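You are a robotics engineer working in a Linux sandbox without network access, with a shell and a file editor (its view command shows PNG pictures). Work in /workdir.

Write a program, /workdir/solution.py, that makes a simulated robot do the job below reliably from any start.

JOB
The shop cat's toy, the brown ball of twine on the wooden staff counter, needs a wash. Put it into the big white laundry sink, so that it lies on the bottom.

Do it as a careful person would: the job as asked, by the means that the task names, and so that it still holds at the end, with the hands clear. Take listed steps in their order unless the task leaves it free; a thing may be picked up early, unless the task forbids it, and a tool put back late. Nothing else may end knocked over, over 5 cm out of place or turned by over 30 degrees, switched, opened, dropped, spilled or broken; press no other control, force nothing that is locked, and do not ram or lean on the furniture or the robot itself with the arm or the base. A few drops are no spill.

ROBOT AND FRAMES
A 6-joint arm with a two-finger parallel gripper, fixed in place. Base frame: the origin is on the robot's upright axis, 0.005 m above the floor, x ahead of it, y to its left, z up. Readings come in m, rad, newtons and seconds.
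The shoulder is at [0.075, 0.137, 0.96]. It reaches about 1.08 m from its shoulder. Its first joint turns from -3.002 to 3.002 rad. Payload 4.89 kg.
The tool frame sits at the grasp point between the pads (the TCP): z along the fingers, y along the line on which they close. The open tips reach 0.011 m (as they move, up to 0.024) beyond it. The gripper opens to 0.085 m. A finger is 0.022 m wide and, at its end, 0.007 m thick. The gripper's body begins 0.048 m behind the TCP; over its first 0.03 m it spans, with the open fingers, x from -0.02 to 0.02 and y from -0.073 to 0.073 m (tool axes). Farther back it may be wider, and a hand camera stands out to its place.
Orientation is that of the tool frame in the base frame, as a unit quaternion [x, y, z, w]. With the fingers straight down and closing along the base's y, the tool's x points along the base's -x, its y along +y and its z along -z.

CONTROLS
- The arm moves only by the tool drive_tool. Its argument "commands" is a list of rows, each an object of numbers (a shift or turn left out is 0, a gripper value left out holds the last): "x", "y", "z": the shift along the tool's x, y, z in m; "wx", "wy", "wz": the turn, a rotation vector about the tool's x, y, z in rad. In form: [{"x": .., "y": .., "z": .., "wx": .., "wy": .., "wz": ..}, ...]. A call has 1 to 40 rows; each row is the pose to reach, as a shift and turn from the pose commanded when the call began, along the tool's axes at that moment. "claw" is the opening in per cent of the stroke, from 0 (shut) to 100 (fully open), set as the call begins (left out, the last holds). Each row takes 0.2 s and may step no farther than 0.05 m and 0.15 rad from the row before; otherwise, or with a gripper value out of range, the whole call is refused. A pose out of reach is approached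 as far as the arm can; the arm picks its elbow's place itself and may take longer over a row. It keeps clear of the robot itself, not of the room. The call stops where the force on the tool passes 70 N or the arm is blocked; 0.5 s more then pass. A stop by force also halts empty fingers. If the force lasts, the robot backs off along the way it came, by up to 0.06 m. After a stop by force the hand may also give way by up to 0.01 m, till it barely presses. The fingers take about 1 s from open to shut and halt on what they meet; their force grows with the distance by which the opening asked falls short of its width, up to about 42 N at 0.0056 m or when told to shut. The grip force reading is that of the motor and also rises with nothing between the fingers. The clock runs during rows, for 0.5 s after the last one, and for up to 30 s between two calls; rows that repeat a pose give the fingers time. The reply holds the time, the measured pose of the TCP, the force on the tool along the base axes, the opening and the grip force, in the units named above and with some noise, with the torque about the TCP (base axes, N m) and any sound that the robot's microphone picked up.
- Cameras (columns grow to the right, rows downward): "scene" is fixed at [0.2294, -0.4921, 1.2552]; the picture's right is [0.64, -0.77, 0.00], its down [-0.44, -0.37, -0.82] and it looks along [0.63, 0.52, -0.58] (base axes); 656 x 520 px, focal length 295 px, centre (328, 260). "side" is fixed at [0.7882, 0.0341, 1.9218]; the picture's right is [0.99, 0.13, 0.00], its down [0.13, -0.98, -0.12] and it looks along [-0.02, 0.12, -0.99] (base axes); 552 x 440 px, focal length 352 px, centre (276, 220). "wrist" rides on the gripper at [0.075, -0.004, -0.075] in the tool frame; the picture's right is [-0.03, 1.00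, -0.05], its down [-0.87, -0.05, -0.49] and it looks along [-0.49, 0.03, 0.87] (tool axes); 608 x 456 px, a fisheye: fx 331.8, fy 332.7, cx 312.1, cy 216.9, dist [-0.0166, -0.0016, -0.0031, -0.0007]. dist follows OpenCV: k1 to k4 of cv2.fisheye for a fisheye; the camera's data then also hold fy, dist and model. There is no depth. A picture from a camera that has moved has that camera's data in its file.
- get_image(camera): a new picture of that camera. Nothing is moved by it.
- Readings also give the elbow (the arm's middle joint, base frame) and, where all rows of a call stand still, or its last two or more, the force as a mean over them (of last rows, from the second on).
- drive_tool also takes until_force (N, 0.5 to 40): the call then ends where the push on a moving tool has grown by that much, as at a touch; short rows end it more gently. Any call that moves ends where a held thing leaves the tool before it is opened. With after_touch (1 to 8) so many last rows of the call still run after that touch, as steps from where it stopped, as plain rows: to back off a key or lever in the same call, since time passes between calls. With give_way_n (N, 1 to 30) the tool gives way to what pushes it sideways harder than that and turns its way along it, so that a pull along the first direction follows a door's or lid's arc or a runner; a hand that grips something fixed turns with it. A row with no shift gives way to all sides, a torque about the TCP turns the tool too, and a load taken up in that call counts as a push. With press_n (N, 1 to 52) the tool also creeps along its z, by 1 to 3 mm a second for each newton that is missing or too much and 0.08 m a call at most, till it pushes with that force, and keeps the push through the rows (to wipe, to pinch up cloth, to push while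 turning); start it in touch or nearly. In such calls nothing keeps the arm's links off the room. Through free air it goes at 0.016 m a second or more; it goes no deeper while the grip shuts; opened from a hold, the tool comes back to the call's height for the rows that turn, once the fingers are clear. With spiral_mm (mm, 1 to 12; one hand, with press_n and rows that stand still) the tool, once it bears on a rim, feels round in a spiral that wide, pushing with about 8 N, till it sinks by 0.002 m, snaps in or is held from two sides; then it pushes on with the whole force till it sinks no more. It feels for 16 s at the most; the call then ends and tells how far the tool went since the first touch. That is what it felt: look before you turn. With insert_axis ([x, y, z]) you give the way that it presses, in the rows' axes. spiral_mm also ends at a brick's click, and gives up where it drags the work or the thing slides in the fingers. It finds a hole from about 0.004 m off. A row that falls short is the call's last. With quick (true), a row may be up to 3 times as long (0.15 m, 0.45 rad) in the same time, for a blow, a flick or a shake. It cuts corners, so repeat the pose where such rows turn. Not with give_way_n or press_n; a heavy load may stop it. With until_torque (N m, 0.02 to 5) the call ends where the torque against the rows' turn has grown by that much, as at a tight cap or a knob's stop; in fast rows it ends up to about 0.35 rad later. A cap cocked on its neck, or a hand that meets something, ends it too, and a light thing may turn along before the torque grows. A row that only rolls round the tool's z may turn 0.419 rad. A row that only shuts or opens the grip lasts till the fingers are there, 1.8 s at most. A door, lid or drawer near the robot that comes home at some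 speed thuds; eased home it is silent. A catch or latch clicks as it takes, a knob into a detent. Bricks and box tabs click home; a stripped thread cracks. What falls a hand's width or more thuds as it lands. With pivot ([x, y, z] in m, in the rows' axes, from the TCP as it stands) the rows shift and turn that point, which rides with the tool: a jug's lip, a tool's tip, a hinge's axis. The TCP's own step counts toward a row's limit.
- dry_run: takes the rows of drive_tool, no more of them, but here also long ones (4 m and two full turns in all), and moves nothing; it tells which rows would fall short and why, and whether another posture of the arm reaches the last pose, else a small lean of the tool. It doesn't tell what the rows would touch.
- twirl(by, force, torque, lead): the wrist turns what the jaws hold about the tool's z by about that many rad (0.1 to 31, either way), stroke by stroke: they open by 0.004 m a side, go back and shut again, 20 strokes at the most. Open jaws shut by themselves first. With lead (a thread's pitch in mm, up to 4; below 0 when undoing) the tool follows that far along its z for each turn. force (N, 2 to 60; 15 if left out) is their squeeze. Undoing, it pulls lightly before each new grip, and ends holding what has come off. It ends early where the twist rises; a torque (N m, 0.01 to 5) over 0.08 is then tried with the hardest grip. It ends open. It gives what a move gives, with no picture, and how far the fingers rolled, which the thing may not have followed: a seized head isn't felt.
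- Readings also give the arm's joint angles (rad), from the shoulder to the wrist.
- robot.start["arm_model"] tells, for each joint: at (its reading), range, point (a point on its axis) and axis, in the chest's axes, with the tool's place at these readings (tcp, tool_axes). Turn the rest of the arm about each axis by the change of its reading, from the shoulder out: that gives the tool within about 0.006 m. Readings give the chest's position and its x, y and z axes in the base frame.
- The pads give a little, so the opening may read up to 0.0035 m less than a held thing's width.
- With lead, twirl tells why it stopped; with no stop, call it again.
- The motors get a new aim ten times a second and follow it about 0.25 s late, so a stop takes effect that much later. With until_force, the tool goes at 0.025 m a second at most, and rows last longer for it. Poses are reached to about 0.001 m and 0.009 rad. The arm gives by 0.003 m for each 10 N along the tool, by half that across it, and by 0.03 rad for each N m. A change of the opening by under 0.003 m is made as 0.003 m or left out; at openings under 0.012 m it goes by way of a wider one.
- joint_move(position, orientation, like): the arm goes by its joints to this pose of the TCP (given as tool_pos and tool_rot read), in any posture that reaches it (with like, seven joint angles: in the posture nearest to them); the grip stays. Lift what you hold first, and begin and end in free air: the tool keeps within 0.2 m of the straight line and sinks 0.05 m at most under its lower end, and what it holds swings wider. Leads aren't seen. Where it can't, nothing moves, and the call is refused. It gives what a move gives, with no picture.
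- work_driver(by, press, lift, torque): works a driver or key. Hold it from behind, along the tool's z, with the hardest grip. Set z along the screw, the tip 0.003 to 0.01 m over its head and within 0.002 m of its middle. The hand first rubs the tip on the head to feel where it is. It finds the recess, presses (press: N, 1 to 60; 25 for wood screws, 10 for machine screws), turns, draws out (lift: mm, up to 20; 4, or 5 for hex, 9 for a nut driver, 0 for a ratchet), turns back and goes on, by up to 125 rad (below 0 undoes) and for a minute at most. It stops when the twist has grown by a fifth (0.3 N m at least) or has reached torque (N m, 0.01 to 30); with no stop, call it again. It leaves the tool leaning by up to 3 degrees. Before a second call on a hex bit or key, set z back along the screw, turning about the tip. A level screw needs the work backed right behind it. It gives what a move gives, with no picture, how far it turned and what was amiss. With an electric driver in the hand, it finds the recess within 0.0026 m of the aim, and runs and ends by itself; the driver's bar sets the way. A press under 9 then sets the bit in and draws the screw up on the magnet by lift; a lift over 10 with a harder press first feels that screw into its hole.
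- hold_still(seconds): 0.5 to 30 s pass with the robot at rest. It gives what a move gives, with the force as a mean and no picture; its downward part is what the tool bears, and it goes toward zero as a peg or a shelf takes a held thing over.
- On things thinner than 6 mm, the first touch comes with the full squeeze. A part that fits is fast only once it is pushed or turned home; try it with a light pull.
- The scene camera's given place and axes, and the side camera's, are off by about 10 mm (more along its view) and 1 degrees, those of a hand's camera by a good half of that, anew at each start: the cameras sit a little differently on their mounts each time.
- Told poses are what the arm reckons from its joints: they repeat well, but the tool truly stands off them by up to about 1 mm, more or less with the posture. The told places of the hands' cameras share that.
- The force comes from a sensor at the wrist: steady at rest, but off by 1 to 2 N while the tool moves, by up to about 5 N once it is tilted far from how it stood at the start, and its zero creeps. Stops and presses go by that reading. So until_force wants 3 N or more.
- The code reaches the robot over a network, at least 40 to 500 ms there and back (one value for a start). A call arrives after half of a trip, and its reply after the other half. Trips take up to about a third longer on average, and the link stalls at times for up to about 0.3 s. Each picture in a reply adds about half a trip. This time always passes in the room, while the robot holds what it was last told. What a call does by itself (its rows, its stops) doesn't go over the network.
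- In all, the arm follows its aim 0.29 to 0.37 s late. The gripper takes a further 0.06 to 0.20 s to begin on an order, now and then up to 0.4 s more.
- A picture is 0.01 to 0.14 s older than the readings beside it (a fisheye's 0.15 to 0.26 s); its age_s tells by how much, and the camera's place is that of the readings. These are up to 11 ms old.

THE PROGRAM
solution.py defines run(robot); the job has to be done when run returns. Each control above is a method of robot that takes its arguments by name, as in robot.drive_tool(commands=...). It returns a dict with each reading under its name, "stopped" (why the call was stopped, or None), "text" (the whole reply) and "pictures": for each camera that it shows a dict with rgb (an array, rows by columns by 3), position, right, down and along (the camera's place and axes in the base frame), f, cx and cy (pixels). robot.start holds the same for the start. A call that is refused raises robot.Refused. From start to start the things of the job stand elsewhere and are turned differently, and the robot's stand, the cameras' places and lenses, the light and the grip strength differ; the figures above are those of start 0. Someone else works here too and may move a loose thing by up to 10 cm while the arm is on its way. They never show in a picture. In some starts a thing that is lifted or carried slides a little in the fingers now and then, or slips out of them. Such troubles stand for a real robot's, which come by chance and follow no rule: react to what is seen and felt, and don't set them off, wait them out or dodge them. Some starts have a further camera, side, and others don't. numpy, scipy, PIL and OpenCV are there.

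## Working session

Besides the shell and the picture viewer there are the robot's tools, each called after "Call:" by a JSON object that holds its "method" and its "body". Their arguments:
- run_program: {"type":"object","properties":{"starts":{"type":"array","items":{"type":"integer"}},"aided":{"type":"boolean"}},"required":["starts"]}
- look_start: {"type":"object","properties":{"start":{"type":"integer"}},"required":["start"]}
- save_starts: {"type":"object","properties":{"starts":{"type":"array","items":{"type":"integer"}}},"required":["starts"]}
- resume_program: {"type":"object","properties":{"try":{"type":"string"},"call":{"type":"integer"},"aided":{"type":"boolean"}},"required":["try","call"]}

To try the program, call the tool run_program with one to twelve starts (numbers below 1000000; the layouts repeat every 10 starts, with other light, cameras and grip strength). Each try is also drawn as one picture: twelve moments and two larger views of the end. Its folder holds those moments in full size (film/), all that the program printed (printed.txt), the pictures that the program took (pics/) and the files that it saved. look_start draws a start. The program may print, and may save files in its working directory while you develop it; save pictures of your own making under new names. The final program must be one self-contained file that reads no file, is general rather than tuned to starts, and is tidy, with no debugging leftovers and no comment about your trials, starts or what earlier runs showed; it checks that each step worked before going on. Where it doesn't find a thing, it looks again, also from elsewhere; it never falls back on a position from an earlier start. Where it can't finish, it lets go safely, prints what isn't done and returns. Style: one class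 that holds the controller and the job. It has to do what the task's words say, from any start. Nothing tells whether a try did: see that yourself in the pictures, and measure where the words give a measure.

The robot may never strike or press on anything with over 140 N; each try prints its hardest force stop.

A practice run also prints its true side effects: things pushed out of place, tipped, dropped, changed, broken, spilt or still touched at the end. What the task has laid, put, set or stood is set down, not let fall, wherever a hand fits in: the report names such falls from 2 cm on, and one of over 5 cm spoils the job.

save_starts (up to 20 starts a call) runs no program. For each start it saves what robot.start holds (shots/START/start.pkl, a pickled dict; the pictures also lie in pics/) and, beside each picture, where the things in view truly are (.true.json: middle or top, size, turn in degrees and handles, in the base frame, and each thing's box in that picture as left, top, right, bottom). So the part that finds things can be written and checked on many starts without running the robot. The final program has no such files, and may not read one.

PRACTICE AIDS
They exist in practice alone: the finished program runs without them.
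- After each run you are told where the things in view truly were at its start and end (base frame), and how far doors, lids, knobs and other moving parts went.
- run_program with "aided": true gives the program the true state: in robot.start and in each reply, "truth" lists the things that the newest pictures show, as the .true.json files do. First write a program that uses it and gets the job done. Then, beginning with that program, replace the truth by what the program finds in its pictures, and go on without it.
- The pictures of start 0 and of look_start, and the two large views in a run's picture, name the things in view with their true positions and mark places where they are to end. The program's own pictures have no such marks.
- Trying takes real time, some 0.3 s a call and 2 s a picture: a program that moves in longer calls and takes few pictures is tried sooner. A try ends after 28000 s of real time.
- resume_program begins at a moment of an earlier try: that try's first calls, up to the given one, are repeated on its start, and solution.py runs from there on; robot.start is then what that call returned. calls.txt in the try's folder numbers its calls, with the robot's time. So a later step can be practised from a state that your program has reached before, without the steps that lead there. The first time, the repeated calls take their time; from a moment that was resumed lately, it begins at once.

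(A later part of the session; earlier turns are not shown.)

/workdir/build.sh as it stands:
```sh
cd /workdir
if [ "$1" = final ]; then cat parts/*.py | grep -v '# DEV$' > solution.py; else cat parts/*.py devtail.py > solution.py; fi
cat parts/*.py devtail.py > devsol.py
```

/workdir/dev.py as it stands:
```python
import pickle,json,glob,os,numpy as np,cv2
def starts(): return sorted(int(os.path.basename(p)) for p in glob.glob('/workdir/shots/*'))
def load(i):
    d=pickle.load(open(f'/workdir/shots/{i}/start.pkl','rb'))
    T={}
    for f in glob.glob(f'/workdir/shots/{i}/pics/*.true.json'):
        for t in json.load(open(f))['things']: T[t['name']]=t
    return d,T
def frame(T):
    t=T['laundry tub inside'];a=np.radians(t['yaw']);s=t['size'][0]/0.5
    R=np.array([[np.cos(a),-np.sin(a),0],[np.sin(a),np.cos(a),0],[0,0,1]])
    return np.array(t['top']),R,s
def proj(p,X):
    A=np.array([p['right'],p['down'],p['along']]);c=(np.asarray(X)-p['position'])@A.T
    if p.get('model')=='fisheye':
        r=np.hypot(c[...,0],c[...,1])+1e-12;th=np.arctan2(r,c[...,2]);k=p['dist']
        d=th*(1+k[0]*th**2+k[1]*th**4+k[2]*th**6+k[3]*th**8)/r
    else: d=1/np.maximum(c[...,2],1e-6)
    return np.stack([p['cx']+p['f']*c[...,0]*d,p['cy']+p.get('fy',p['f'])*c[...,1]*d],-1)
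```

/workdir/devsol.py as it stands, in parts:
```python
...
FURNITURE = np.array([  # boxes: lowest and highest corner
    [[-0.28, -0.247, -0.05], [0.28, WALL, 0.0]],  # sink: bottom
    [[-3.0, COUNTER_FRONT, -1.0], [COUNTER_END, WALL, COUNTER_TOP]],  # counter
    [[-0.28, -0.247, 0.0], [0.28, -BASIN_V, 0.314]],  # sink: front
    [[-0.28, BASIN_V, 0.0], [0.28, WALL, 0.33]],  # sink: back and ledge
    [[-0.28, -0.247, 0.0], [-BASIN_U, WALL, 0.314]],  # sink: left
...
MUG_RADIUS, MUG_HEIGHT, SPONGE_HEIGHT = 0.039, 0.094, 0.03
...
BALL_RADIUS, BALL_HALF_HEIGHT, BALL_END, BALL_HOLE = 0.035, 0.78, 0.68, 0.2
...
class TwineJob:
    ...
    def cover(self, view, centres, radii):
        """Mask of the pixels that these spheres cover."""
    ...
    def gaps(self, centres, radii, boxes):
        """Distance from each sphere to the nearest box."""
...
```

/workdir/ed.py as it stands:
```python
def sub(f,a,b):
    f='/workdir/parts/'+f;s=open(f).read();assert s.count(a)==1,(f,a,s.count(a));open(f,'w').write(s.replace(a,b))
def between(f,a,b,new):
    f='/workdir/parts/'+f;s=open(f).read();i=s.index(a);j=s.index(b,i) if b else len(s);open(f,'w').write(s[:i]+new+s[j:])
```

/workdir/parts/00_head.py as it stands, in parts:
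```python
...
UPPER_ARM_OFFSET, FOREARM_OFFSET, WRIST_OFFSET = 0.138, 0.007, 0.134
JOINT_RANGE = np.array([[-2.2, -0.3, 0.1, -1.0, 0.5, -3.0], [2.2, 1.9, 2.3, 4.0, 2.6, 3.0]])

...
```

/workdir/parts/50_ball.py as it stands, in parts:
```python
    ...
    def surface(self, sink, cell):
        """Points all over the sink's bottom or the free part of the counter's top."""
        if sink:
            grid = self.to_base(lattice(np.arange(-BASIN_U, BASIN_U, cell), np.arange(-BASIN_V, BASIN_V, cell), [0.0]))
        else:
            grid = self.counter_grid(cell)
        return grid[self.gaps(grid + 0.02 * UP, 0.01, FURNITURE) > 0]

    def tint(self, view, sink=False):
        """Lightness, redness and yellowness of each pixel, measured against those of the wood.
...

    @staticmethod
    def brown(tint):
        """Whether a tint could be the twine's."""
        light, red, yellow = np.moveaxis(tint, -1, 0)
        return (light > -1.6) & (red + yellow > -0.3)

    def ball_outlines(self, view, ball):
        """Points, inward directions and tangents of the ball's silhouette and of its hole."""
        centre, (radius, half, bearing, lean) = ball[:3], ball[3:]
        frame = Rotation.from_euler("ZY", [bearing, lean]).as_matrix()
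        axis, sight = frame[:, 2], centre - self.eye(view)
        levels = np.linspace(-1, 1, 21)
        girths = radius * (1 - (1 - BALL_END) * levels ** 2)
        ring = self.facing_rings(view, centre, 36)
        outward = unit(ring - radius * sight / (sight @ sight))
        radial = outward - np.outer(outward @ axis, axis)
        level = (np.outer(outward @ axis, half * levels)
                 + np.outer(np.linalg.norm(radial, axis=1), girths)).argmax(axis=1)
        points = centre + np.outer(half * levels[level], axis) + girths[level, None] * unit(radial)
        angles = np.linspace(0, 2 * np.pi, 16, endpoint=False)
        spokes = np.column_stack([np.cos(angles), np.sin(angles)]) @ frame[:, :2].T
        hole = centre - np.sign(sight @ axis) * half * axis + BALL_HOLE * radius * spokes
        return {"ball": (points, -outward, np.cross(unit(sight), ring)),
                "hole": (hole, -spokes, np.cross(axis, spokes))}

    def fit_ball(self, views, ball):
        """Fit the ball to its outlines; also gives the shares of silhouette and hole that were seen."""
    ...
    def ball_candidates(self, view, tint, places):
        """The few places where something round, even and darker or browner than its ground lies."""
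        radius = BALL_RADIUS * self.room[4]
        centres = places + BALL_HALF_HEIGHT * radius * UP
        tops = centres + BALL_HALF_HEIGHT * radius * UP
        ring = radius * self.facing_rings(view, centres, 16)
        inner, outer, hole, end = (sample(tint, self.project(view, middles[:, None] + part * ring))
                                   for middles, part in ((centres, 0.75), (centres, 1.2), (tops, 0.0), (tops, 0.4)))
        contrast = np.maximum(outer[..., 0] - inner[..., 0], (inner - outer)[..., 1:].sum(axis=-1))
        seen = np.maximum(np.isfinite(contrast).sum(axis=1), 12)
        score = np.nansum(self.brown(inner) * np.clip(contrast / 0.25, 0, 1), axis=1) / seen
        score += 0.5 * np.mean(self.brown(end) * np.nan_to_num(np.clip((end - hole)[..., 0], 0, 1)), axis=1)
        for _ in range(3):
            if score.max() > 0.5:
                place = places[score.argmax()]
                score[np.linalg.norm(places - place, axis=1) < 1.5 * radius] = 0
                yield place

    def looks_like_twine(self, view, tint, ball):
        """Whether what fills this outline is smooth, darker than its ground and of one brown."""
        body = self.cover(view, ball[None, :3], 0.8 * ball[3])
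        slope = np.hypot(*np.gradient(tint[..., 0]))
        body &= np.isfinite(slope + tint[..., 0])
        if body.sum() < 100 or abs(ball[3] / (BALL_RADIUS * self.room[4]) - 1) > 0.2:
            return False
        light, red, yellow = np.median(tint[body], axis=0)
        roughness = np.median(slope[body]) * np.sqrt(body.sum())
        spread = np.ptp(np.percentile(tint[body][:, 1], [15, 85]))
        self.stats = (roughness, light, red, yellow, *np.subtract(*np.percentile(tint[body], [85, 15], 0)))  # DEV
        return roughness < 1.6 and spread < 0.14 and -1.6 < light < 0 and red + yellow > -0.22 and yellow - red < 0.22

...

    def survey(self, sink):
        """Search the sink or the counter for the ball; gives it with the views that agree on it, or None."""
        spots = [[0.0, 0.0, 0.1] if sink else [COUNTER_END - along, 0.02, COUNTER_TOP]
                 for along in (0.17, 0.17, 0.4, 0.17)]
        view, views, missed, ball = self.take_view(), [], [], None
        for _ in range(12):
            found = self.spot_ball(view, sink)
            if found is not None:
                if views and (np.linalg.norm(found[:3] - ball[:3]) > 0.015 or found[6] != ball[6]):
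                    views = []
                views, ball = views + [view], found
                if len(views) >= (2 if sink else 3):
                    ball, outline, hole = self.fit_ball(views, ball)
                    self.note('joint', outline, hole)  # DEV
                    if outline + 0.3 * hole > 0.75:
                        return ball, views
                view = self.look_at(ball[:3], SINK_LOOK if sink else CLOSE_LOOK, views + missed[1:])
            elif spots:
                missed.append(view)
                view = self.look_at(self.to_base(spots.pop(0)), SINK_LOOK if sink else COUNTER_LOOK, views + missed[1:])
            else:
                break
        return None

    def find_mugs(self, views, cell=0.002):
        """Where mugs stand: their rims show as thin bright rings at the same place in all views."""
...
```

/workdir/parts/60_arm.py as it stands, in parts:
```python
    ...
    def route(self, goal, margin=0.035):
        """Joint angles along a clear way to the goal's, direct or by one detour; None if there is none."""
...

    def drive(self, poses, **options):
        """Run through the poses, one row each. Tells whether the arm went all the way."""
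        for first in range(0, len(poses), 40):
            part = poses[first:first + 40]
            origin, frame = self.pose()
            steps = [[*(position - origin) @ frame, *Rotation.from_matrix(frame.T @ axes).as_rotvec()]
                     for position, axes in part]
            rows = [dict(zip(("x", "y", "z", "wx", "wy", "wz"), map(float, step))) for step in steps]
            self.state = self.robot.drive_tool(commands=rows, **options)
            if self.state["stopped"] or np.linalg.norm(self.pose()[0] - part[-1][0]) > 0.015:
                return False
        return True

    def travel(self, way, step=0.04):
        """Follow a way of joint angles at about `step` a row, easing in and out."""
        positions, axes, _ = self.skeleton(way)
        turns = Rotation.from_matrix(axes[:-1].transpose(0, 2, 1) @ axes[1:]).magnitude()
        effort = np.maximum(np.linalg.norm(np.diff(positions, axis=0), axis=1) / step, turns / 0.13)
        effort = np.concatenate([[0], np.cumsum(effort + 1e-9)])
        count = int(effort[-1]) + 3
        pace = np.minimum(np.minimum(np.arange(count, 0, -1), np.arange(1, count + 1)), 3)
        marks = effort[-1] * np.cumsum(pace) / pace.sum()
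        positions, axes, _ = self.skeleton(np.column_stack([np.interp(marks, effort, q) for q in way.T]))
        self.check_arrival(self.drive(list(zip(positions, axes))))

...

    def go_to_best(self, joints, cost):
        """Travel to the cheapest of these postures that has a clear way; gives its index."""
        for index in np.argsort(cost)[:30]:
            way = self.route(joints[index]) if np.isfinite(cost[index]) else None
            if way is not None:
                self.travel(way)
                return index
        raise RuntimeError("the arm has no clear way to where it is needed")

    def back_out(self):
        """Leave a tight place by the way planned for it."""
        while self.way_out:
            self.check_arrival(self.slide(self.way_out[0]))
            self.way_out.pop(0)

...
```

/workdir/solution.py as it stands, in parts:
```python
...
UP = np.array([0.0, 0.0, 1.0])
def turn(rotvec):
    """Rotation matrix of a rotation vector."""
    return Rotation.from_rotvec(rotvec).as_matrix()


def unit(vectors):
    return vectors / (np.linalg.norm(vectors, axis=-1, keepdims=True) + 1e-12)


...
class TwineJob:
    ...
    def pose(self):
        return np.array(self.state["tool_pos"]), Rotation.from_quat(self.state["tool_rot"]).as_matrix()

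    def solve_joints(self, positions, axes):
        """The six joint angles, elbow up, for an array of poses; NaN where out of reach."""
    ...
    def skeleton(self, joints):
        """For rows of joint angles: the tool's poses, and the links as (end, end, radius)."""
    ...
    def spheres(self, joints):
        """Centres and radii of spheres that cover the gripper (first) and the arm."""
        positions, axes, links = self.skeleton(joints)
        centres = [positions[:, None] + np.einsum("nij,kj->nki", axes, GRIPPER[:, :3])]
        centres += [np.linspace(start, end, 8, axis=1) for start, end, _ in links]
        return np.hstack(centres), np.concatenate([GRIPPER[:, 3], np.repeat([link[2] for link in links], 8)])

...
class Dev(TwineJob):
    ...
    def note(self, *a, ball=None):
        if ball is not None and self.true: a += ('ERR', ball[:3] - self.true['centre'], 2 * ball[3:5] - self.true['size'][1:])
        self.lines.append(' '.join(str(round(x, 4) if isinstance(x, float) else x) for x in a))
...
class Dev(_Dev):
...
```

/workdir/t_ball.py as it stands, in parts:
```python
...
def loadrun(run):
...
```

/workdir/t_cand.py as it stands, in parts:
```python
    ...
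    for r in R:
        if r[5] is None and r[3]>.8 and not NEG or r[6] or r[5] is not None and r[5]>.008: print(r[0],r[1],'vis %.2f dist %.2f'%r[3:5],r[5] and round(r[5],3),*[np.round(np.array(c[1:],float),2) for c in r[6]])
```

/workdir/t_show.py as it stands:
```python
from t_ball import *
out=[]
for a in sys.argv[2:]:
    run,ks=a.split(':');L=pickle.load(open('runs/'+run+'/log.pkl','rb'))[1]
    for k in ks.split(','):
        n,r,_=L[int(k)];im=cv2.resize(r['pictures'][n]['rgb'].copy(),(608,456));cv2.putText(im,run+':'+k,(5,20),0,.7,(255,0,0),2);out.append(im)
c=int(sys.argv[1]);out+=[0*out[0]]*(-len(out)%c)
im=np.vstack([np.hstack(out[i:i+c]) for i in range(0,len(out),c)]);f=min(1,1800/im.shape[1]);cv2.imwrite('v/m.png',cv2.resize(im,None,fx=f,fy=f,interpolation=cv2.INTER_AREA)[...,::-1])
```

View /workdir/runs/008_start44/film.png

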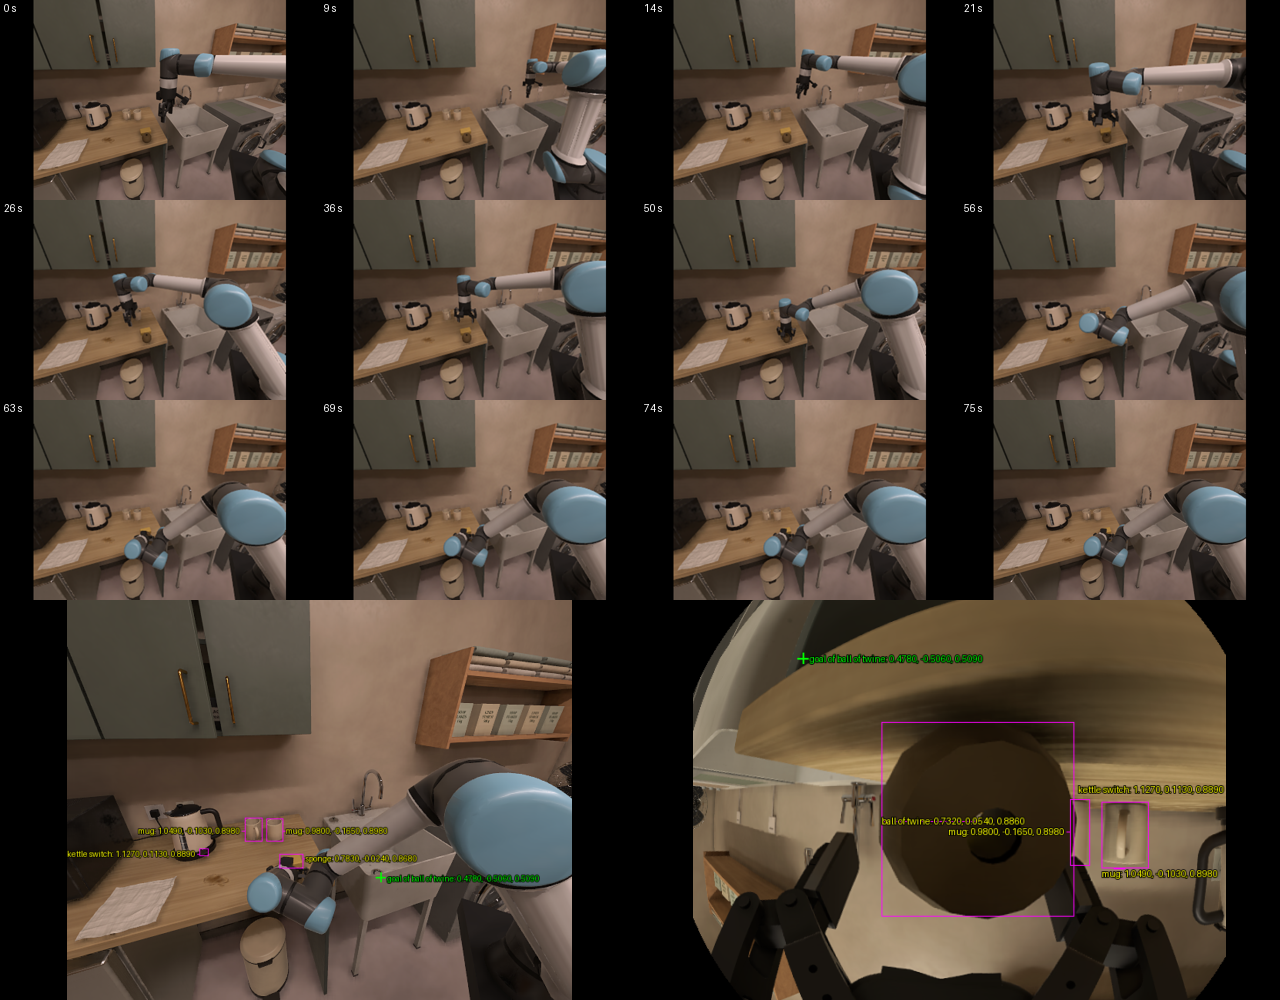

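```bash
cd /workdir && sh build.sh && cat >> solution.py <<'E'
def run(robot):
    J = Dev(robot); p, a = J.pose(); print(robot.start['joint angles'], J.solve_joints(p, a))
    def rows(poses):
        o, f = J.pose()
        return [dict(zip(("x", "y", "z", "wx", "wy", "wz"), map(float, [*(x - o) @ f, *Rotation.from_matrix(f.T @ b).as_rotvec()]))) for x, b in poses]
    r = rows([(p + k * 0.025 * UP, a) for k in range(1, 6)])
    print(robot.dry_run(commands=r)['text'][:700]); J.state = robot.drive_tool(commands=r); print(J.state['text'][:900])
E
```

```text
(no output)
```

Call:
{"method": "resume_program", "body": {"try": "008_start44", "call": 28, "aided": true}}

```text
start 44: the program crashed; ended at 66 s after 0 calls; force stops 0; side effects: twine is still touched; picture: runs/009_start44/film.png
truly, at the start (base frame, m): ball of twine middle [0.727, 0.042, 0.88], turned -47.0 degrees; laundry tub inside top [0.478, -0.506, 0.509], turned -134.0 degrees; sponge middle [0.783, -0.024, 0.868]
truly, at the end (base frame, m): ball of twine middle [0.733, 0.048, 0.887], turned -12.0 degrees; laundry tub inside top [0.478, -0.506, 0.509], turned -134.0 degrees; sponge middle [0.783, -0.024, 0.868]; mug middle [0.98, -0.165, 0.898], turned -36.0 degrees; mug middle [1.049, -0.103, 0.898], turned 151.0 degrees; kettle switch middle [1.127, 0.113, 0.889], turned to 0.0 degrees (shut 0.0, open 14.0)
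truly, parts that move: tap spout turns from 0 (shut) to 60 (open) degrees: 0 at the start, 0 to 0 on the way, 0 at the end; kettle switch turns from 0 (shut) to 14 (open) degrees: 0 at the start, 0 to 0 on the way, 0 at the end; kettle lid turns from 0 (shut) to 82 (open) degrees: -0 at the start, -0 to -0 on the way, -0 at the end
Traceback (most recent call last):
  File "solution.py", line 958, in run
    J = Dev(robot); p, a = J.pose(); print(robot.start['joint angles'], J.solve_joints(p, a))
  File "solution.py", line 129, in __init__
    wrist = robot.start["pictures"]["wrist"]
            ~~~~~~~~~~~~~~~~~~~~~~~^^^^^^^^^
KeyError: 'wrist'
```

```bash
cd /workdir && sed -i "s/    J = Dev(robot); p, a/    robot.start['pictures'] = robot.get_image(camera='wrist')['pictures']; J = Dev(robot); p, a/" solution.py
```

```text
(no output)
```

Call:
{"method": "resume_program", "body": {"try": "008_start44", "call": 28, "aided": true}}

```text
start 44: the program ran to its end; ended at 67 s after 3 calls; force stops 0; side effects: the hand isn't clear of twine; picture: runs/010_start44/film.png
truly, at the start (base frame, m): ball of twine middle [0.727, 0.042, 0.88], turned -47.0 degrees; laundry tub inside top [0.478, -0.506, 0.509], turned -134.0 degrees; sponge middle [0.783, -0.024, 0.868]
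truly, at the end (base frame, m): ball of twine middle [0.732, 0.054, 0.886], turned 0.0 degrees; laundry tub inside top [0.478, -0.506, 0.509], turned -134.0 degrees; sponge middle [0.783, -0.024, 0.868]; mug middle [0.98, -0.165, 0.898], turned -36.0 degrees; mug middle [1.049, -0.103, 0.898], turned 151.0 degrees; kettle switch middle [1.127, 0.113, 0.889], turned to 0.0 degrees (shut 0.0, open 14.0)
truly, parts that move: kettle switch turns from 0 (shut) to 14 (open) degrees: 0 at the start, 0 to 0 on the way, 0 at the end
[0.164, 0.695, 0.0, 1.728, 2.714, 2.55, 1.234] [0.1641 0.6943 1.7277 2.7117 2.5493 1.2344]
would fall short: row 1, 2, 3, 4, 5 (row 1: the arm would meet the robot's body; short by 0.016 m and 0.0 rad; no clear posture reaches the last pose from here; it does with the tool turned by [-0.052, 0.14, -0.227] rad about the base axes)
t: 66.9
tool_pos: [0.7264, 0.0423, 0.8999]
tool_rot: [0.503, 0.717, -0.275, 0.397]
contact_force: [3.6, -1.7, 0.7]
wrist_torque: [0.19, 0.26, -0.23]
opening: 0.0849
grasp_force: 0.2
joint angles: [0.164, 0.679, 0.0, 1.726, 2.695, 2.55, 1.232]
elbow: [0.322, 0.0501, 1.2909]
out of reach, approached as far as the arm can: row 1 (row 1: the arm would meet the robot's body; short by 0.016 m and 0.0 rad)
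joints allow a turn about the tool's z of: [1.745, -4.189]
chest position: [-0.0, 0.0, 0.96]
chest axes: [[1.0, 0.0, 0.0], [0.0, 1.0, 0.0], [0.0, 0.0, 1.0]]
```

```bash
cd /workdir && sh build.sh && python - <<'E'
from t_ball import *
J,V,TT=loadrun('runs/008_start44')
def selfgap(q):
    C,r=J.spheres(np.array([q]));C=C[0];n=len(S.GRIPPER);D=np.linalg.norm(C[:,None]-C,axis=-1)-r-r[:,None]
    return np.array([D[:n,n+16:n+24].min(),D[:n,n+24:n+32].min(),D[-8:,n+16:n+24].min()]),np.unravel_index(D[:n,n+16:n+32].argmin(),(n,16))
print(selfgap([0.164,.679,1.726,2.695,2.55,1.232]))
E
cat >> solution.py <<'E'
def run(robot):
    J = Dev(robot); o, f = J.pose(); q0 = J.solve_joints(o, f); rng = np.random.default_rng(1); out = []
    for i in range(400):
        q = np.r_[rng.uniform(-1.5, 1.5), rng.uniform(-.3, 1.2), rng.uniform(.3, 2.3), 0, rng.uniform(.5, 2.6) if i % 2 else rng.uniform(2.0, 2.6), rng.uniform(-3, 3)]
        q[2] = min(q[2], 2.8 - q[1]); q[3] = np.clip(q[1] + q[2] + rng.uniform(-1.2, 1.2), -1, 4)
        P, A, _ = J.skeleton(np.linspace(q0, q, 13)[1:])
        r = robot.dry_run(commands=[dict(zip(("x", "y", "z", "wx", "wy", "wz"), map(float, [*(x - o) @ f, *Rotation.from_matrix(f.T @ b).as_rotvec()]))) for x, b in zip(P, A)])
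        out.append((q0, q, r['text']))
    print({k: v for k, v in r.items() if k != 'truth'}); pickle.dump(out, open('dry.pkl', 'wb'))
E
```

```text
(array([0.0234, 0.0224, 0.0336]), (15, 9))
```

Call:
{"method": "run_program", "body": {"starts": [0], "aided": true}}

```text
start 0: the program ran to its end; ended at 86 s after 400 calls; force stops 0; side effects: none; picture: runs/011_start0/film.png
truly, at the start (base frame, m): ball of twine middle [0.829, 0.52, 0.891], turned -55.0 degrees; laundry tub inside top [0.768, -0.121, 0.515], turned -94.0 degrees
truly, at the end (base frame, m): ball of twine middle [0.829, 0.52, 0.891], turned -55.0 degrees; laundry tub inside top [0.768, -0.121, 0.515], turned -94.0 degrees
{'stopped': None, 'text': 'every row is in reach', 'every row is in reach': '', 'pictures': {}}
```

```bash
cd /workdir && cat > t_dry.py <<'E'
from t_ball import *
import re
J,V,TT=loadrun('runs/008_start44')
def selfgap(q):
    C,r=J.spheres(np.array([q]));C=C[0];n=len(S.GRIPPER);D=np.linalg.norm(C[:,None]-C,axis=-1)-r-r[:,None]
    return np.array([D[:n-2,n+16:n+24].min(),D[n-2:n,n+16:n+24].min(),D[-8:,n+16:n+24].min(),D[:n,n:n+8].min()])
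ok=[];bad=[]
for q0,q,t in pickle.load(open('runs/011_start0/dry.pkl','rb')):
    Q=np.linspace(q0,q,13)[1:];m=re.search(r'\(row (\d+): (.*?);',t);k=int(m[1])-1 if m else 12
    ok+=[np.r_[x,selfgap(x)] for x in Q[max(k-3,0):k]]
    if m: bad.append((Q[k],selfgap(Q[k]),J.skeleton(Q[k:k+1])[0][0],m[2]))
np.set_printoptions(precision=3)
ok=np.array(ok);print(np.sort(ok[:,6:],0)[:6].T);print(len(bad))
for b in sorted(bad,key=lambda b:-b[1].min())[:45]: print(np.round(b[0],2),b[1],np.round(b[2],2),b[3][-25:])
E
python t_dry.py
```

```text
[[ 0.002  0.008  0.011  0.013  0.018  0.018]
 [-0.061 -0.052 -0.035 -0.029 -0.025 -0.023]
 [ 0.019  0.021  0.022  0.03   0.03   0.03 ]
 [ 0.037  0.049  0.062  0.08   0.081  0.081]]
45
[ 1.28  0.87  1.35  1.93  1.63 -2.14] [0.116 0.135 0.073 0.433] [0.14 0.67 0.74] nd (1 is at the shoulder)
[ 0.62  0.49  1.08  0.76  1.61 -2.74] [0.111 0.16  0.073 0.277] [0.38 0.38 1.1 ] nd (1 is at the shoulder)
[ 0.79 -0.25  0.49  0.47  1.58  0.39] [0.098 0.104 0.073 0.187] [0.06 0.19 1.54] uld meet the robot's body
[-0.36  0.46  0.33  0.27  1.54  2.83] [0.1   0.169 0.073 0.165] [ 0.52 -0.02  1.36] nd (1 is at the shoulder)
[-1.33 -0.14  1.37  2.24  1.73  1.83] [0.109 0.174 0.071 0.451] [ 0.29 -0.53  1.47] uld meet the robot's body
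[-1.19 -0.21  2.11  1.33  1.39  2.15] [0.136 0.2   0.071 0.151] [ 0.31 -0.16  1.  ] nd (1 is at the shoulder)
[-0.63 -0.2   1.55  1.57  1.8   2.74] [0.103 0.168 0.07  0.393] [ 0.47 -0.2   1.25] nd (1 is at the shoulder)
[ 1.21  0.69  1.92  3.07  1.26 -1.99] [0.145 0.16  0.069 0.424] [0.1  0.69 0.79] nd (1 is at the shoulder)
[ 0.81  0.98  0.55  1.7   1.86 -2.47] [0.091 0.13  0.069 0.418] [0.62 0.68 1.01] nd (1 is at the shoulder)
[-1.14  0.72  1.26  1.24  1.11  1.98] [0.155 0.214 0.067 0.35 ] [ 0.52 -0.41  0.9 ] nd (1 is at the shoulder)
[-0.59  1.05  0.9   2.52  1.96  2.54] [0.088 0.158 0.065 0.45 ] [ 0.86 -0.49  0.9 ] nd (1 is at the shoulder)
[-1.01 -0.17  0.96 -0.11  0.98  2.15] [0.132 0.202 0.065 0.153] [0.35 0.05 1.45] nd (1 is at the shoulder)
[-0.49 -0.02  1.64  1.8   0.86  2.85] [0.169 0.224 0.063 0.411] [0.65 0.02 1.2 ] nd (1 is at the shoulder)
[ 0.99  0.2   1.33  1.42  2.02 -2.23] [0.074 0.107 0.063 0.383] [0.34 0.48 1.16] nd (1 is at the shoulder)
[-0.91  0.49  1.89  3.33  2.03  2.05] [0.083 0.153 0.063 0.405] [ 0.51 -0.54  1.  ] nd (1 is at the shoulder)
[-1.22  0.01  2.28  1.22  2.03  2.21] [0.083 0.154 0.063 0.081] [ 0.14 -0.14  0.93] uld meet the robot's body
[ 1.19  0.4   2.06  1.89  2.05 -1.92] [0.076 0.085 0.062 0.302] [0.18 0.36 0.81] nd (1 is at the shoulder)
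[-1.14  0.22  1.56  2.07  0.72  2.23] [0.175 0.23  0.062 0.42 ] [ 0.61 -0.43  1.17] nd (1 is at the shoulder)
[-0.88  0.25  0.87  1.38  2.07  2.26] [0.079 0.151 0.061 0.375] [ 0.46 -0.46  1.36] nd (1 is at the shoulder)
[ 0.44  1.12  1.    1.32  2.09 -2.61] [0.068 0.118 0.06  0.383] [0.63 0.28 0.72] nd (1 is at the shoulder)
[ 0.88  0.71  1.14  2.45  0.55 -1.99] [0.181 0.209 0.06  0.42 ] [0.32 0.84 1.12] nd (1 is at the shoulder)
[-0.    0.57  1.37  1.11  0.54  2.68] [0.182 0.235 0.06  0.374] [0.63 0.34 1.02] nd (1 is at the shoulder)
[-1.1   0.5   1.28  0.99  2.1   2.33] [0.076 0.148 0.06  0.306] [ 0.3  -0.45  1.04] nd (1 is at the shoulder)
[-1.37  0.66  1.77  1.52  2.11  2.16] [0.075 0.147 0.059 0.32 ] [ 0.15 -0.4   0.79] nd (1 is at the shoulder)
[-0.83  1.06  1.64  2.65  2.14  2.43] [0.072 0.145 0.057 0.441] [ 0.49 -0.46  0.6 ] nd (1 is at the shoulder)
[ 1.27  0.28  0.96  1.74  2.22 -2.07] [0.055 0.084 0.053 0.409] [0.27 0.63 1.38] nd (1 is at the shoulder)
[-0.66 -0.23  0.78  1.55  2.25  2.15] [0.063 0.135 0.052 0.395] [ 0.3  -0.21  1.69] nd (1 is at the shoulder)
[-0.93 -0.18  2.01  1.77  2.31  2.26] [0.058 0.131 0.048 0.306] [ 0.27 -0.33  1.09] nd (1 is at the shoulder)
[-0.79  0.9   1.33  2.65  2.35  2.45] [0.054 0.128 0.046 0.43 ] [ 0.6  -0.6   0.87] nd (1 is at the shoulder)
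[ 1.29  0.65  1.12  0.9   2.38 -1.69] [0.045 0.048 0.044 0.318] [0.26 0.54 1.04] nd (1 is at the shoulder)
[-0.44  1.02  1.45  3.35  2.46  2.33] [0.045 0.119 0.039 0.377] [ 0.75 -0.39  0.86] uld meet the robot's body
[ 0.6   0.3   0.88  0.78  2.38 -2.43] [0.037 0.091 0.044 0.33 ] [0.51 0.26 1.32] nd (1 is at the shoulder)
[-1.48  0.47  1.75  3.14  2.46  1.23] [0.033 0.094 0.04  0.395] [ 0.07 -0.69  1.09] nd (1 is at the shoulder)
[ 1.31 -0.27  2.03  2.88  2.58  0.25] [0.032 0.023 0.032 0.361] [0.24 0.4  1.33] uld meet the robot's body
[-1.38  0.92  1.35  2.14  2.55 -1.99] [0.022 0.062 0.034 0.415] [ 0.13 -0.72  0.82] uld meet the robot's body
[1.05 0.02 1.14 1.86 2.59 1.22] [0.019 0.079 0.031 0.406] [0.38 0.42 1.51] uld meet the robot's body
[1.15 0.72 1.49 1.95 2.59 0.85] [0.019 0.063 0.031 0.407] [0.4  0.57 0.89] uld meet the robot's body
[-0.69  0.08  0.44  0.11  2.32 -2.57] [0.019 0.088 0.032 0.215] [ 0.23 -0.19  1.52] uld meet the robot's body
[ 0.49 -0.21  1.31  0.23  2.46 -1.77] [0.009 0.05  0.032 0.263] [0.27 0.05 1.38] uld meet the robot's body
[ 0.8  -0.18  0.68  0.18  2.41  1.25] [0.005 0.044 0.031 0.179] [0.2  0.08 1.54] uld meet the robot's body
[-0.7  -0.13  0.85  0.18  2.31  1.27] [0.004 0.055 0.036 0.172] [ 0.19 -0.15  1.47] uld meet the robot's body
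[-1.13 -0.01  0.64 -0.06  2.16  2.18] [-0.006  0.085  0.027  0.14 ] [ 0.13 -0.16  1.48] uld meet the robot's body
[ 0.13  0.28  0.65  0.05  2.13 -1.71] [-0.008  0.042  0.038  0.17 ] [0.39 0.05 1.39] uld meet the robot's body
[-1.25  0.17  0.81 -0.01  2.45 -0.85] [-0.005 -0.025  0.02   0.199] [ 0.11 -0.32  1.43] uld meet the robot's body
[-0.19  0.03  0.66 -0.19  2.16 -1.27] [-0.036 -0.014  0.015  0.144] [ 0.23 -0.03  1.48] uld meet the robot's body
```

```bash
cd /workdir && python - <<'E'
from ed import *
between('60_arm.py','    def drive','    def travel','''    def rows(self, poses):
        """The poses as rows for drive_tool, with turns that run on smoothly past half a turn."""
        origin, frame = self.pose()
        rows, last = [], np.zeros(3)
        for position, axes in poses:
            rotvec = Rotation.from_matrix(frame.T @ axes).as_rotvec()
            last = rotvec - 2 * np.pi * unit(rotvec) * (np.linalg.norm(rotvec - last) > np.pi)
            rows.append(dict(zip(("x", "y", "z", "wx", "wy", "wz"), map(float, [*(position - origin) @ frame, *last]))))
        return rows

    def drive(self, poses, **options):
        """Run through the poses, one row each. Tells whether the arm went all the way."""
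        for first in range(0, len(poses), 36):
            part = poses[first:first + 36]
            self.state = self.robot.drive_tool(commands=self.rows(part), **options)
            if self.state["stopped"] or np.linalg.norm(self.pose()[0] - part[-1][0]) > 0.015:
                return False
        return True

''')
between('60_arm.py','    def go_to_best','    def back_out','''    def in_reach(self, way):
        """Whether the controller, which knows the robot's own body, can follow this way."""
        positions, axes, _ = self.skeleton(way[9::10])
        return "fall short" not in self.robot.dry_run(commands=self.rows(zip(positions, axes)))["text"]

    def go_to_best(self, joints, cost):
        """Travel to the cheapest of these postures that has a clear way; gives its index."""
        for index in np.argsort(cost)[:60]:
            way = self.route(joints[index]) if np.isfinite(cost[index]) else None
            if way is not None and self.in_reach(way):
                self.travel(way)
                return index
            self.note('skipped', way is None, joints[index])  # DEV
        raise RuntimeError("the arm has no clear way to where it is needed")

''')
sub('00_head.py','-1.0, 0.5, -3.0], [2.2, 1.9, 2.3, 4.0, 2.6, 3.0]','0.5, 0.5, -3.0], [2.2, 1.9, 2.3, 4.0, 2.35, 3.0]')
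E
sh build.sh; cat >> solution.py <<'E'
def run(robot):
    J = Dev(robot); p, a = J.pose()
    def go(name, poses):
        try: print(name, robot.dry_run(commands=J.rows(poses))['text'][:150], J.drive(poses), J.state['joint angles'], J.state['t'])
        except robot.Refused as e: print(name, 'refused', e)
    go('a', [(p, a @ turn([0, 0, -.13 * k])) for k in range(1, 18)]); p, a = J.pose()
    go('b', [(p, a @ turn([0, 0, .13 * k])) for k in range(1, 35)] + [(p, a @ turn([0, 0, .13 * 34]) @ turn([.13, 0, 0]))])
    q = J.solve_joints(*J.pose()); g = q + [0.6, 0, 0, .3, -.3, -5]; w = np.linspace(q, g, 200)
    try: print(J.in_reach(w)); J.travel(w); print(J.state['joint angles'], g)
    except Exception as e: print(repr(e))
E
```

```text
(no output)
```

Call:
{"method": "run_program", "body": {"starts": [0], "aided": true}}

```text
start 0: the program ran to its end; ended at 24 s after 7 calls; force stops 0; side effects: none; picture: runs/012_start0/film.png
truly, at the start (base frame, m): ball of twine middle [0.829, 0.52, 0.891], turned -55.0 degrees; laundry tub inside top [0.768, -0.121, 0.515], turned -94.0 degrees
truly, at the end (base frame, m): ball of twine middle [0.829, 0.52, 0.891], turned -55.0 degrees; laundry tub inside top [0.768, -0.121, 0.515], turned -94.0 degrees; sponge middle [0.686, 0.453, 0.879]
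a every row is in reach True [-0.112, -0.017, 0.0, 1.663, 1.642, 1.571, -2.32] 4.5
b every row is in reach True [-0.143, 0.035, 0.0, 1.587, 1.508, 1.51, 2.063] 12.6
True
[0.454, 0.037, 0.0, 1.583, 1.803, 1.204, -2.937] [ 0.4569  0.0359  1.5861  1.8078  1.2089 -2.9368]
```

```bash
cd /workdir && python - <<'E'
from ed import *
sub('50_ball.py','np.gradient(tint[..., 0]))','np.gradient(np.exp(tint[..., 0])))')
sub('50_ball.py','roughness < 1.6 and spread < 0.14 and -1.6 < light < 0','roughness < 1.0 and spread < 0.14 and light < 0')
sub('50_ball.py','''        light, red, yellow = np.moveaxis(tint, -1, 0)
        return (light > -1.6) & (red + yellow > -0.3)''','''        light, red, yellow = np.moveaxis(tint, -1, 0)
        return (light > -2.0) & (red + yellow > -0.3)''')
E
sh build.sh; export OMP_NUM_THREADS=1 OPENBLAS_NUM_THREADS=1; python t_cand.py runs/00[34568]_* | tail -n +3 | cut -c1-170; NEG=1 python t_cand.py runs/00[34568]_* | tail -n +3
```

```text
views 474 time 0.2827146440618652 1.4139280319213867
003_start3 7 vis 1.00 dist 0.16 0.005 [ 1.57  0.    0.    1.    0.    0.27 -0.9  -0.    0.03  0.14  0.04  0.05 -0.54  0.22]
004_start1 2 vis 0.61 dist 0.36 0.32 [ 1.57  0.    0.    0.81  0.    0.96 -0.41  0.02  0.03  0.54  0.11  0.15 -0.6   0.16]
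004_start4 5 vis 1.00 dist 0.86 0.022 [ 1.57  0.    0.    1.    0.5   0.43 -0.74  0.05  0.14  0.54  0.06  0.2  -0.58 -0.21]
004_start4 7 vis 0.00 dist 0.43 0.38 [ 1.57  0.    0.    0.94  0.12  0.69 -0.88 -0.08 -0.03  0.81  0.03  0.13 -0.75  0.16]
004_start4 14 vis 1.00 dist 0.80 None
004_start7 4 vis 1.00 dist 0.81 0.008 [ 1.57  0.    0.    0.89  0.5   0.55 -0.64  0.02  0.15  0.51  0.07  0.16 -0.63  0.  ]
005_start11 1 vis 0.64 dist 0.37 0.027 [ 1.57  0.    0.    0.92  0.    0.71 -0.57  0.01 -0.    0.48  0.04  0.08 -0.47 -0.09]
005_start11 5 vis 1.00 dist 0.15 0.02 [ 1.57  0.    0.    0.81  0.5   0.43 -0.78  0.01  0.01  0.41  0.05  0.09 -0.46 -0.12]
005_start12 0 vis 0.00 dist 0.62 0.146 [ 1.57  0.    0.    0.92  0.    0.47 -0.43  0.03 -0.    0.27  0.04  0.1  -0.52  0.15]
005_start8 0 vis 1.00 dist 0.85 0.009
006_start21 6 vis 1.00 dist 0.15 0.012 [ 1.57  0.    0.    0.89  0.    0.37 -0.8   0.03  0.06  0.35  0.03  0.09 -0.47 -0.11]
006_start28 0 vis 1.00 dist 0.77 0.009
008_start40 6 vis 0.86 dist 0.19 0.01 [ 1.57  0.    0.    0.81  0.    0.31 -0.54  0.04  0.1   0.5   0.04  0.08 -0.74  0.01]
008_start40 12 vis 1.00 dist 0.23 0.001 [ 1.57  0.    0.    1.    0.19  0.36 -0.54  0.01  0.06  0.2   0.05  0.13 -0.73  0.04]
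008_start40 13 vis 1.00 dist 0.28 None
008_start40 14 vis 1.00 dist 0.47 0.004 [ 1.57  0.    0.    0.97  0.    0.42 -0.51  0.03  0.06  0.39  0.06  0.14 -0.73  0.04]
008_start40 15 vis 1.00 dist 0.28 0.001 [ 1.57  0.    0.    0.97  0.5   0.35 -0.55  0.01  0.06  0.31  0.04  0.12 -0.73  0.04]
008_start40 16 vis 1.00 dist 0.25 0.103 [ 1.57  0.    0.    0.94  0.19  0.7  -0.89 -0.1   0.02  0.79  0.03  0.16 -0.78  0.14]
008_start40 17 vis 1.00 dist 0.16 0.001 [ 1.57  0.    0.    0.94  0.25  0.3  -0.87  0.02  0.08  0.16  0.03  0.06 -0.73  0.04]
008_start40 18 vis 1.00 dist 0.47 0.002 [ 1.57  1.    0.    1.    0.    0.22 -1.11  0.04  0.08  0.43  0.04  0.04 -0.11 -0.13]
008_start40 19 vis 1.00 dist 0.55 0.004 [ 1.57  1.    0.    1.    0.5   0.23 -1.07  0.03  0.08  0.4   0.04  0.06 -0.11 -0.12]
008_start41 12 vis 1.00 dist 0.16 0.009 [ 1.57  0.    0.    0.83  0.    0.34 -0.87  0.02 -0.01  0.41  0.04  0.09 -0.47 -0.11]
008_start42 8 vis 1.00 dist 0.56 0.004 [ 1.57  1.    0.    1.    0.56  0.2  -1.38 -0.01  0.02  0.55  0.06  0.15 -0.08 -0.18]
008_start42 9 vis 1.00 dist 0.55 0.003 [ 1.57  1.    0.    1.    0.    0.13 -1.16 -0.    0.05  0.21  0.03  0.04 -0.08 -0.17]
008_start46 8 vis 1.00 dist 0.50 0.023 [ 1.57  1.    0.    0.92  0.56  0.26 -1.63 -0.07 -0.01  0.54  0.1   0.24 -0.22 -0.19]
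008_start46 9 vis 1.00 dist 0.53 0.034 [ 1.57  1.    0.    0.86  0.5   0.67 -1.4  -0.11 -0.08  1.16  0.06  0.17 -0.18 -0.21]
008_start46 10 vis 1.00 dist 0.53 0.04 [ 1.57  1.    0.    1.    0.25  0.42 -1.36 -0.1  -0.05  0.71  0.07  0.22 -0.23 -0.2 ]
008_start46 11 vis 1.00 dist 0.59 0.03 [ 1.57  1.    0.    0.86  0.5   0.6  -1.51 -0.09 -0.06  1.12  0.07  0.18 -0.19 -0.21]
008_start46 12 vis 1.00 dist 0.53 0.046 [ 1.57  1.    0.    1.    0.25  0.5  -1.33 -0.1  -0.09  0.83  0.07  0.17 -0.23 -0.21]
008_start46 13 vis 1.00 dist 0.62 0.045 [ 1.57  1.    0.    0.86  0.38  0.39 -1.1  -0.09 -0.07  0.83  0.1   0.25 -0.23 -0.21]
008_start46 14 vis 1.00 dist 0.53 0.044 [ 1.57  1.    0.    0.94  0.31  0.49 -1.36 -0.1  -0.07  0.85  0.07  0.19 -0.23 -0.21]
008_start46 15 vis 1.00 dist 0.60 0.034 [ 1.57  1.    0.    1.    0.5   0.6  -1.47 -0.09 -0.08  1.22  0.07  0.16 -0.19 -0.21]
008_start46 16 vis 1.00 dist 0.53 0.041 [ 1.57  1.    0.    1.    0.19  0.38 -1.38 -0.09 -0.05  0.7   0.07  0.22 -0.23 -0.2 ]
008_start46 17 vis 1.00 dist 0.59 0.034 [ 1.57  1.    0.    1.    0.44  0.56 -1.46 -0.11 -0.08  1.17  0.07  0.14 -0.18 -0.21]
008_start46 18 vis 1.00 dist 0.54 0.043 [ 1.57  1.    0.    1.    0.31  0.46 -1.35 -0.1  -0.09  0.81  0.08  0.19 -0.23 -0.21]
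008_start46 19 vis 1.00 dist 0.60 0.031 [ 1.57  1.    0.    0.92  0.5   0.55 -1.53 -0.09 -0.07  1.15  0.07  0.18 -0.19 -0.21]
008_start46 20 vis 1.00 dist 0.60 0.031 [ 1.57  1.    0.    0.94  0.5   0.57 -1.54 -0.09 -0.07  1.17  0.07  0.18 -0.19 -0.21]
008_start46 22 vis 1.00 dist 0.86 None
008_start48 6 vis 1.00 dist 0.16 0.006 [ 1.57  0.    0.    0.94  0.19  0.31 -1.13  0.02 -0.05  0.44  0.05  0.08 -0.66 -0.02]
008_start49 7 vis 0.75 dist 0.25 0.002 [ 1.57  0.    0.    0.83  0.    0.4  -0.66 -0.01  0.02  0.5   0.06  0.13 -0.48 -0.15]
008_start49 8 vis 1.00 dist 0.28 0.002 [ 1.57  0.    0.    1.    0.    0.34 -0.63 -0.02  0.02  0.3   0.05  0.15 -0.48 -0.15]
008_start49 9 vis 1.00 dist 0.36 0.002 [ 1.57  0.    0.    1.    0.94  0.4  -0.56 -0.02  0.02  0.3   0.04  0.1  -0.48 -0.15]
008_start49 10 vis 1.00 dist 0.23 0.002 [ 1.57  0.    0.    1.    0.88  0.5  -0.44 -0.02  0.01  0.29  0.04  0.12 -0.48 -0.15]
008_start49 11 vis 1.00 dist 0.16 0.002 [ 1.57  0.    0.    0.97  0.88  0.53 -0.49 -0.02  0.01  0.32  0.04  0.11 -0.48 -0.15]
008_start49 12 vis 1.00 dist 0.46 0.003 [ 1.57  1.    0.    1.    0.62  0.33 -0.7  -0.01  0.06  0.2   0.04  0.11 -0.15  0.  ]
008_start49 13 vis 1.00 dist 0.55 0.005 [ 1.57  1.    0.    1.    1.    0.33 -0.74 -0.01  0.04  0.33  0.03  0.08 -0.15  0.  ]
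views 474 time 0.37563107738012 1.9359652996063232
004_start4 17 vis 1.00 dist 0.66 0.639 [ 1.57  0.    0.    0.89  0.5   0.46 -0.31  0.01  0.01  0.27  0.07  0.07 -0.62  0.18]
005_start12 7 vis 1.00 dist 0.66 0.696 [ 1.57  0.    0.    0.86  0.25  0.57 -0.28  0.02  0.    0.41  0.02  0.03 -0.69  0.13]
006_start27 7 vis 1.00 dist 0.25 0.827 [ 1.57  1.    0.    0.83  0.44  0.16 -1.02 -0.09 -0.11  0.1   0.05  0.07  0.01 -0.2 ]
006_start30 2 vis 1.00 dist 0.48 0.725 [ 1.57  1.    0.    1.    0.56  0.94 -0.56 -0.09 -0.12  0.43  0.08  0.11 -0.01  0.03]
008_start48 13 vis 1.00 dist 0.55 0.826 [ 1.57  0.    0.    0.81  0.75  0.65 -0.31 -0.03 -0.1   0.37  0.05  0.16 -0.75  0.24]
008_start49 3 vis 1.00 dist 0.28 0.45 [ 1.57  1.    0.    0.83  0.    0.54 -0.47  0.03  0.09  0.53  0.03  0.14 -0.25 -0.01]
```

```bash
cd /workdir && python - <<'E'
from ed import *
between('50_ball.py','    @staticmethod\n    def brown','    def ball_outlines','''    @staticmethod
    def brownness(tint):
        """0 for white, grey and black; 1 for tints nearly as warm as the wood's, or warmer."""
        light, red, yellow = np.moveaxis(tint, -1, 0)
        return (light > -2.0) * np.clip((red + yellow + 0.32) / 0.24, 0, 1)

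''')
sub('50_ball.py','self.brown(inner)','self.brownness(inner)')
sub('50_ball.py','np.mean(self.brown(end) * np.nan_to_num(np.clip((end - hole)[..., 0], 0, 1)), axis=1)','np.nan_to_num(self.brownness(end) * np.clip((end - hole)[..., 0], 0, 1)).mean(axis=1)')
sub('50_ball.py','self.gaps(grid + 0.02 * UP, 0.01, FURNITURE) > 0','self.gaps(grid + BALL_RADIUS * UP, 0.7 * BALL_RADIUS, FURNITURE) > 0')
between('50_ball.py','    def looks_like_twine','    def survey','''    def looks_like_twine(self, view, tint, ball, brownness):
        """Whether what fills this outline has the ball's size and is smooth, dark and of one brown."""
        slope = np.hypot(*np.gradient(np.exp(tint[..., 0])))
        body = self.cover(view, ball[None, :3], 0.8 * ball[3]) & np.isfinite(slope + tint[..., 0])
        if body.sum() < 100 or abs(ball[3] / (BALL_RADIUS * self.room[4]) - 1) > 0.2:
            return False
        light, red, yellow = colour = np.median(tint[body], axis=0)
        roughness = np.median(slope[body]) * np.sqrt(body.sum())
        spread = np.ptp(np.percentile(tint[body][:, 1], [15, 85]))
        self.stats = (roughness, light, red, yellow, *np.subtract(*np.percentile(tint[body], [85, 15], 0)))  # DEV
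        return (roughness < 1.0 and spread < 0.14 and light < 0.1 and yellow - red < 0.22
                and self.brownness(colour) > brownness)

    def spot_ball(self, view, sink):
        """The ball on the counter or in the sink, upright or on its side, or None if it isn't seen."""
        radius = BALL_RADIUS * self.room[4]
        half = BALL_HALF_HEIGHT * radius
        tint, ground = self.tint(view, sink), self.surface(sink, 0.006)
        for place in self.ball_candidates(view, tint, ground):
            ball, outline, hole = self.fit_ball([view], np.array([*place + half * UP, radius, half, 0, 0]))
            if outline > 0.55 and hole > 0.85 and self.looks_like_twine(view, tint, ball, 0.4):
                return ball
        for mug in self.find_mugs([view]):  # without the hole to go by, a mug could pass for the ball
            tint[self.cover(view, mug + np.linspace(0.3, 0.9, 4)[:, None] * MUG_HEIGHT * UP, MUG_RADIUS)] = np.nan
        fits = [self.fit_ball([view], np.array([*place + radius * UP, radius, half, bearing, np.pi / 2]))
                for place in self.ball_candidates(view, tint, ground) for bearing in np.arange(6) * np.pi / 6]
        for ball, outline, hole in sorted(fits, key=lambda fit: -fit[1] - 0.3 * fit[2]):
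            if outline > 0.8 and self.looks_like_twine(view, tint, ball, 0.75):
                self.cands.append((ball, sink, 0, outline, hole, *self.stats))  # DEV
                return ball
        return None

''')
E
sed -i "s/ or r\[6\] or/ or/" t_cand.py
sh build.sh; export OMP_NUM_THREADS=1 OPENBLAS_NUM_THREADS=1; python t_cand.py runs/00[34568]_* | tail -n +3 | cut -c1-170; NEG=1 python t_cand.py runs/00[34568]_* | tail -n +3; python t_show.py 3 008_start40:13,16 008_start49:3 006_start21:6 005_start11:5 008_start48:6
```

```text
004_start1 2 vis 0.61 dist 0.36 0.32 [ 1.57  0.    0.    0.81  0.    0.92 -0.42  0.02  0.03  0.55  0.11  0.15 -0.6   0.16]
004_start4 5 vis 1.00 dist 0.86 0.022 [ 1.57  0.    0.    1.    0.5   0.43 -0.74  0.05  0.14  0.54  0.06  0.2  -0.58 -0.21]
004_start4 14 vis 1.00 dist 0.80 None
004_start7 4 vis 1.00 dist 0.81 0.008 [ 1.57  0.    0.    0.89  0.5   0.55 -0.65  0.02  0.15  0.51  0.07  0.16 -0.63  0.  ]
005_start11 1 vis 0.64 dist 0.37 0.027 [ 1.57  0.    0.    0.92  0.    0.71 -0.58  0.02 -0.    0.48  0.04  0.08 -0.47 -0.09]
005_start11 5 vis 1.00 dist 0.15 0.016 [ 1.57  0.    0.    0.83  0.5   0.41 -0.77  0.01  0.01  0.41  0.05  0.1  -0.46 -0.11]
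005_start12 0 vis 0.00 dist 0.62 0.146 [ 1.57  0.    0.    0.92  0.    0.47 -0.43  0.03 -0.    0.27  0.04  0.1  -0.52  0.15]
005_start19 3 vis 1.00 dist 0.28 None
005_start8 0 vis 1.00 dist 0.85 0.009
006_start21 6 vis 1.00 dist 0.15 0.011 [ 1.57  0.    0.    0.86  0.    0.37 -0.81  0.03  0.06  0.36  0.03  0.09 -0.47 -0.11]
006_start28 0 vis 1.00 dist 0.77 0.009
006_start29 0 vis 0.36 dist 0.63 0.379 [ 1.57  0.    0.    0.81  0.44  0.38  0.09  0.01  0.03  0.16  0.02  0.08 -0.87 -0.23]
006_start29 4 vis 1.00 dist 0.36 0.409 [ 1.57  0.    0.    0.86  0.    0.51 -0.61  0.2   0.39  0.83  0.05  0.37 -0.89 -0.27]
008_start40 6 vis 0.86 dist 0.19 0.01 [ 1.57  0.    0.    0.81  0.    0.31 -0.53  0.04  0.1   0.5   0.04  0.08 -0.74  0.01]
008_start40 13 vis 1.00 dist 0.28 None
008_start40 15 vis 1.00 dist 0.28 None
008_start41 8 vis 0.47 dist 0.36 0.322 [ 1.57  0.    0.    0.81  0.    0.92 -0.38  0.03  0.03  0.6   0.1   0.16 -0.6   0.16]
008_start41 12 vis 1.00 dist 0.16 0.009 [ 1.57  0.    0.    0.83  0.    0.34 -0.88  0.02 -0.01  0.41  0.04  0.09 -0.47 -0.11]
008_start46 10 vis 1.00 dist 0.53 0.009 [ 1.57  1.    0.    0.97  0.44  0.22 -1.29 -0.02  0.13  0.53  0.05  0.1  -0.21 -0.18]
008_start46 22 vis 1.00 dist 0.86 None
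008_start49 4 vis 1.00 dist 0.28 0.028 [ 1.57  0.    0.    0.83  0.12  0.43 -0.98  0.02  0.04  0.81  0.11  0.26 -0.48 -0.12]
views 474 time 0.31910454472409017 1.6125710010528564
004_start4 17 vis 1.00 dist 0.66 0.639 [ 1.57  0.    0.    0.89  0.5   0.46 -0.32  0.01  0.01  0.27  0.07  0.07 -0.62  0.18]
005_start12 7 vis 1.00 dist 0.66 0.707 [ 1.57  0.    0.    0.92  0.25  0.63 -0.31  0.02  0.    0.34  0.02  0.03 -0.7   0.14]
008_start48 13 vis 1.00 dist 0.55 0.851 [ 1.57  0.    0.    0.83  0.31  0.63 -0.31 -0.02 -0.1   0.38  0.04  0.13 -0.78  0.23]
```

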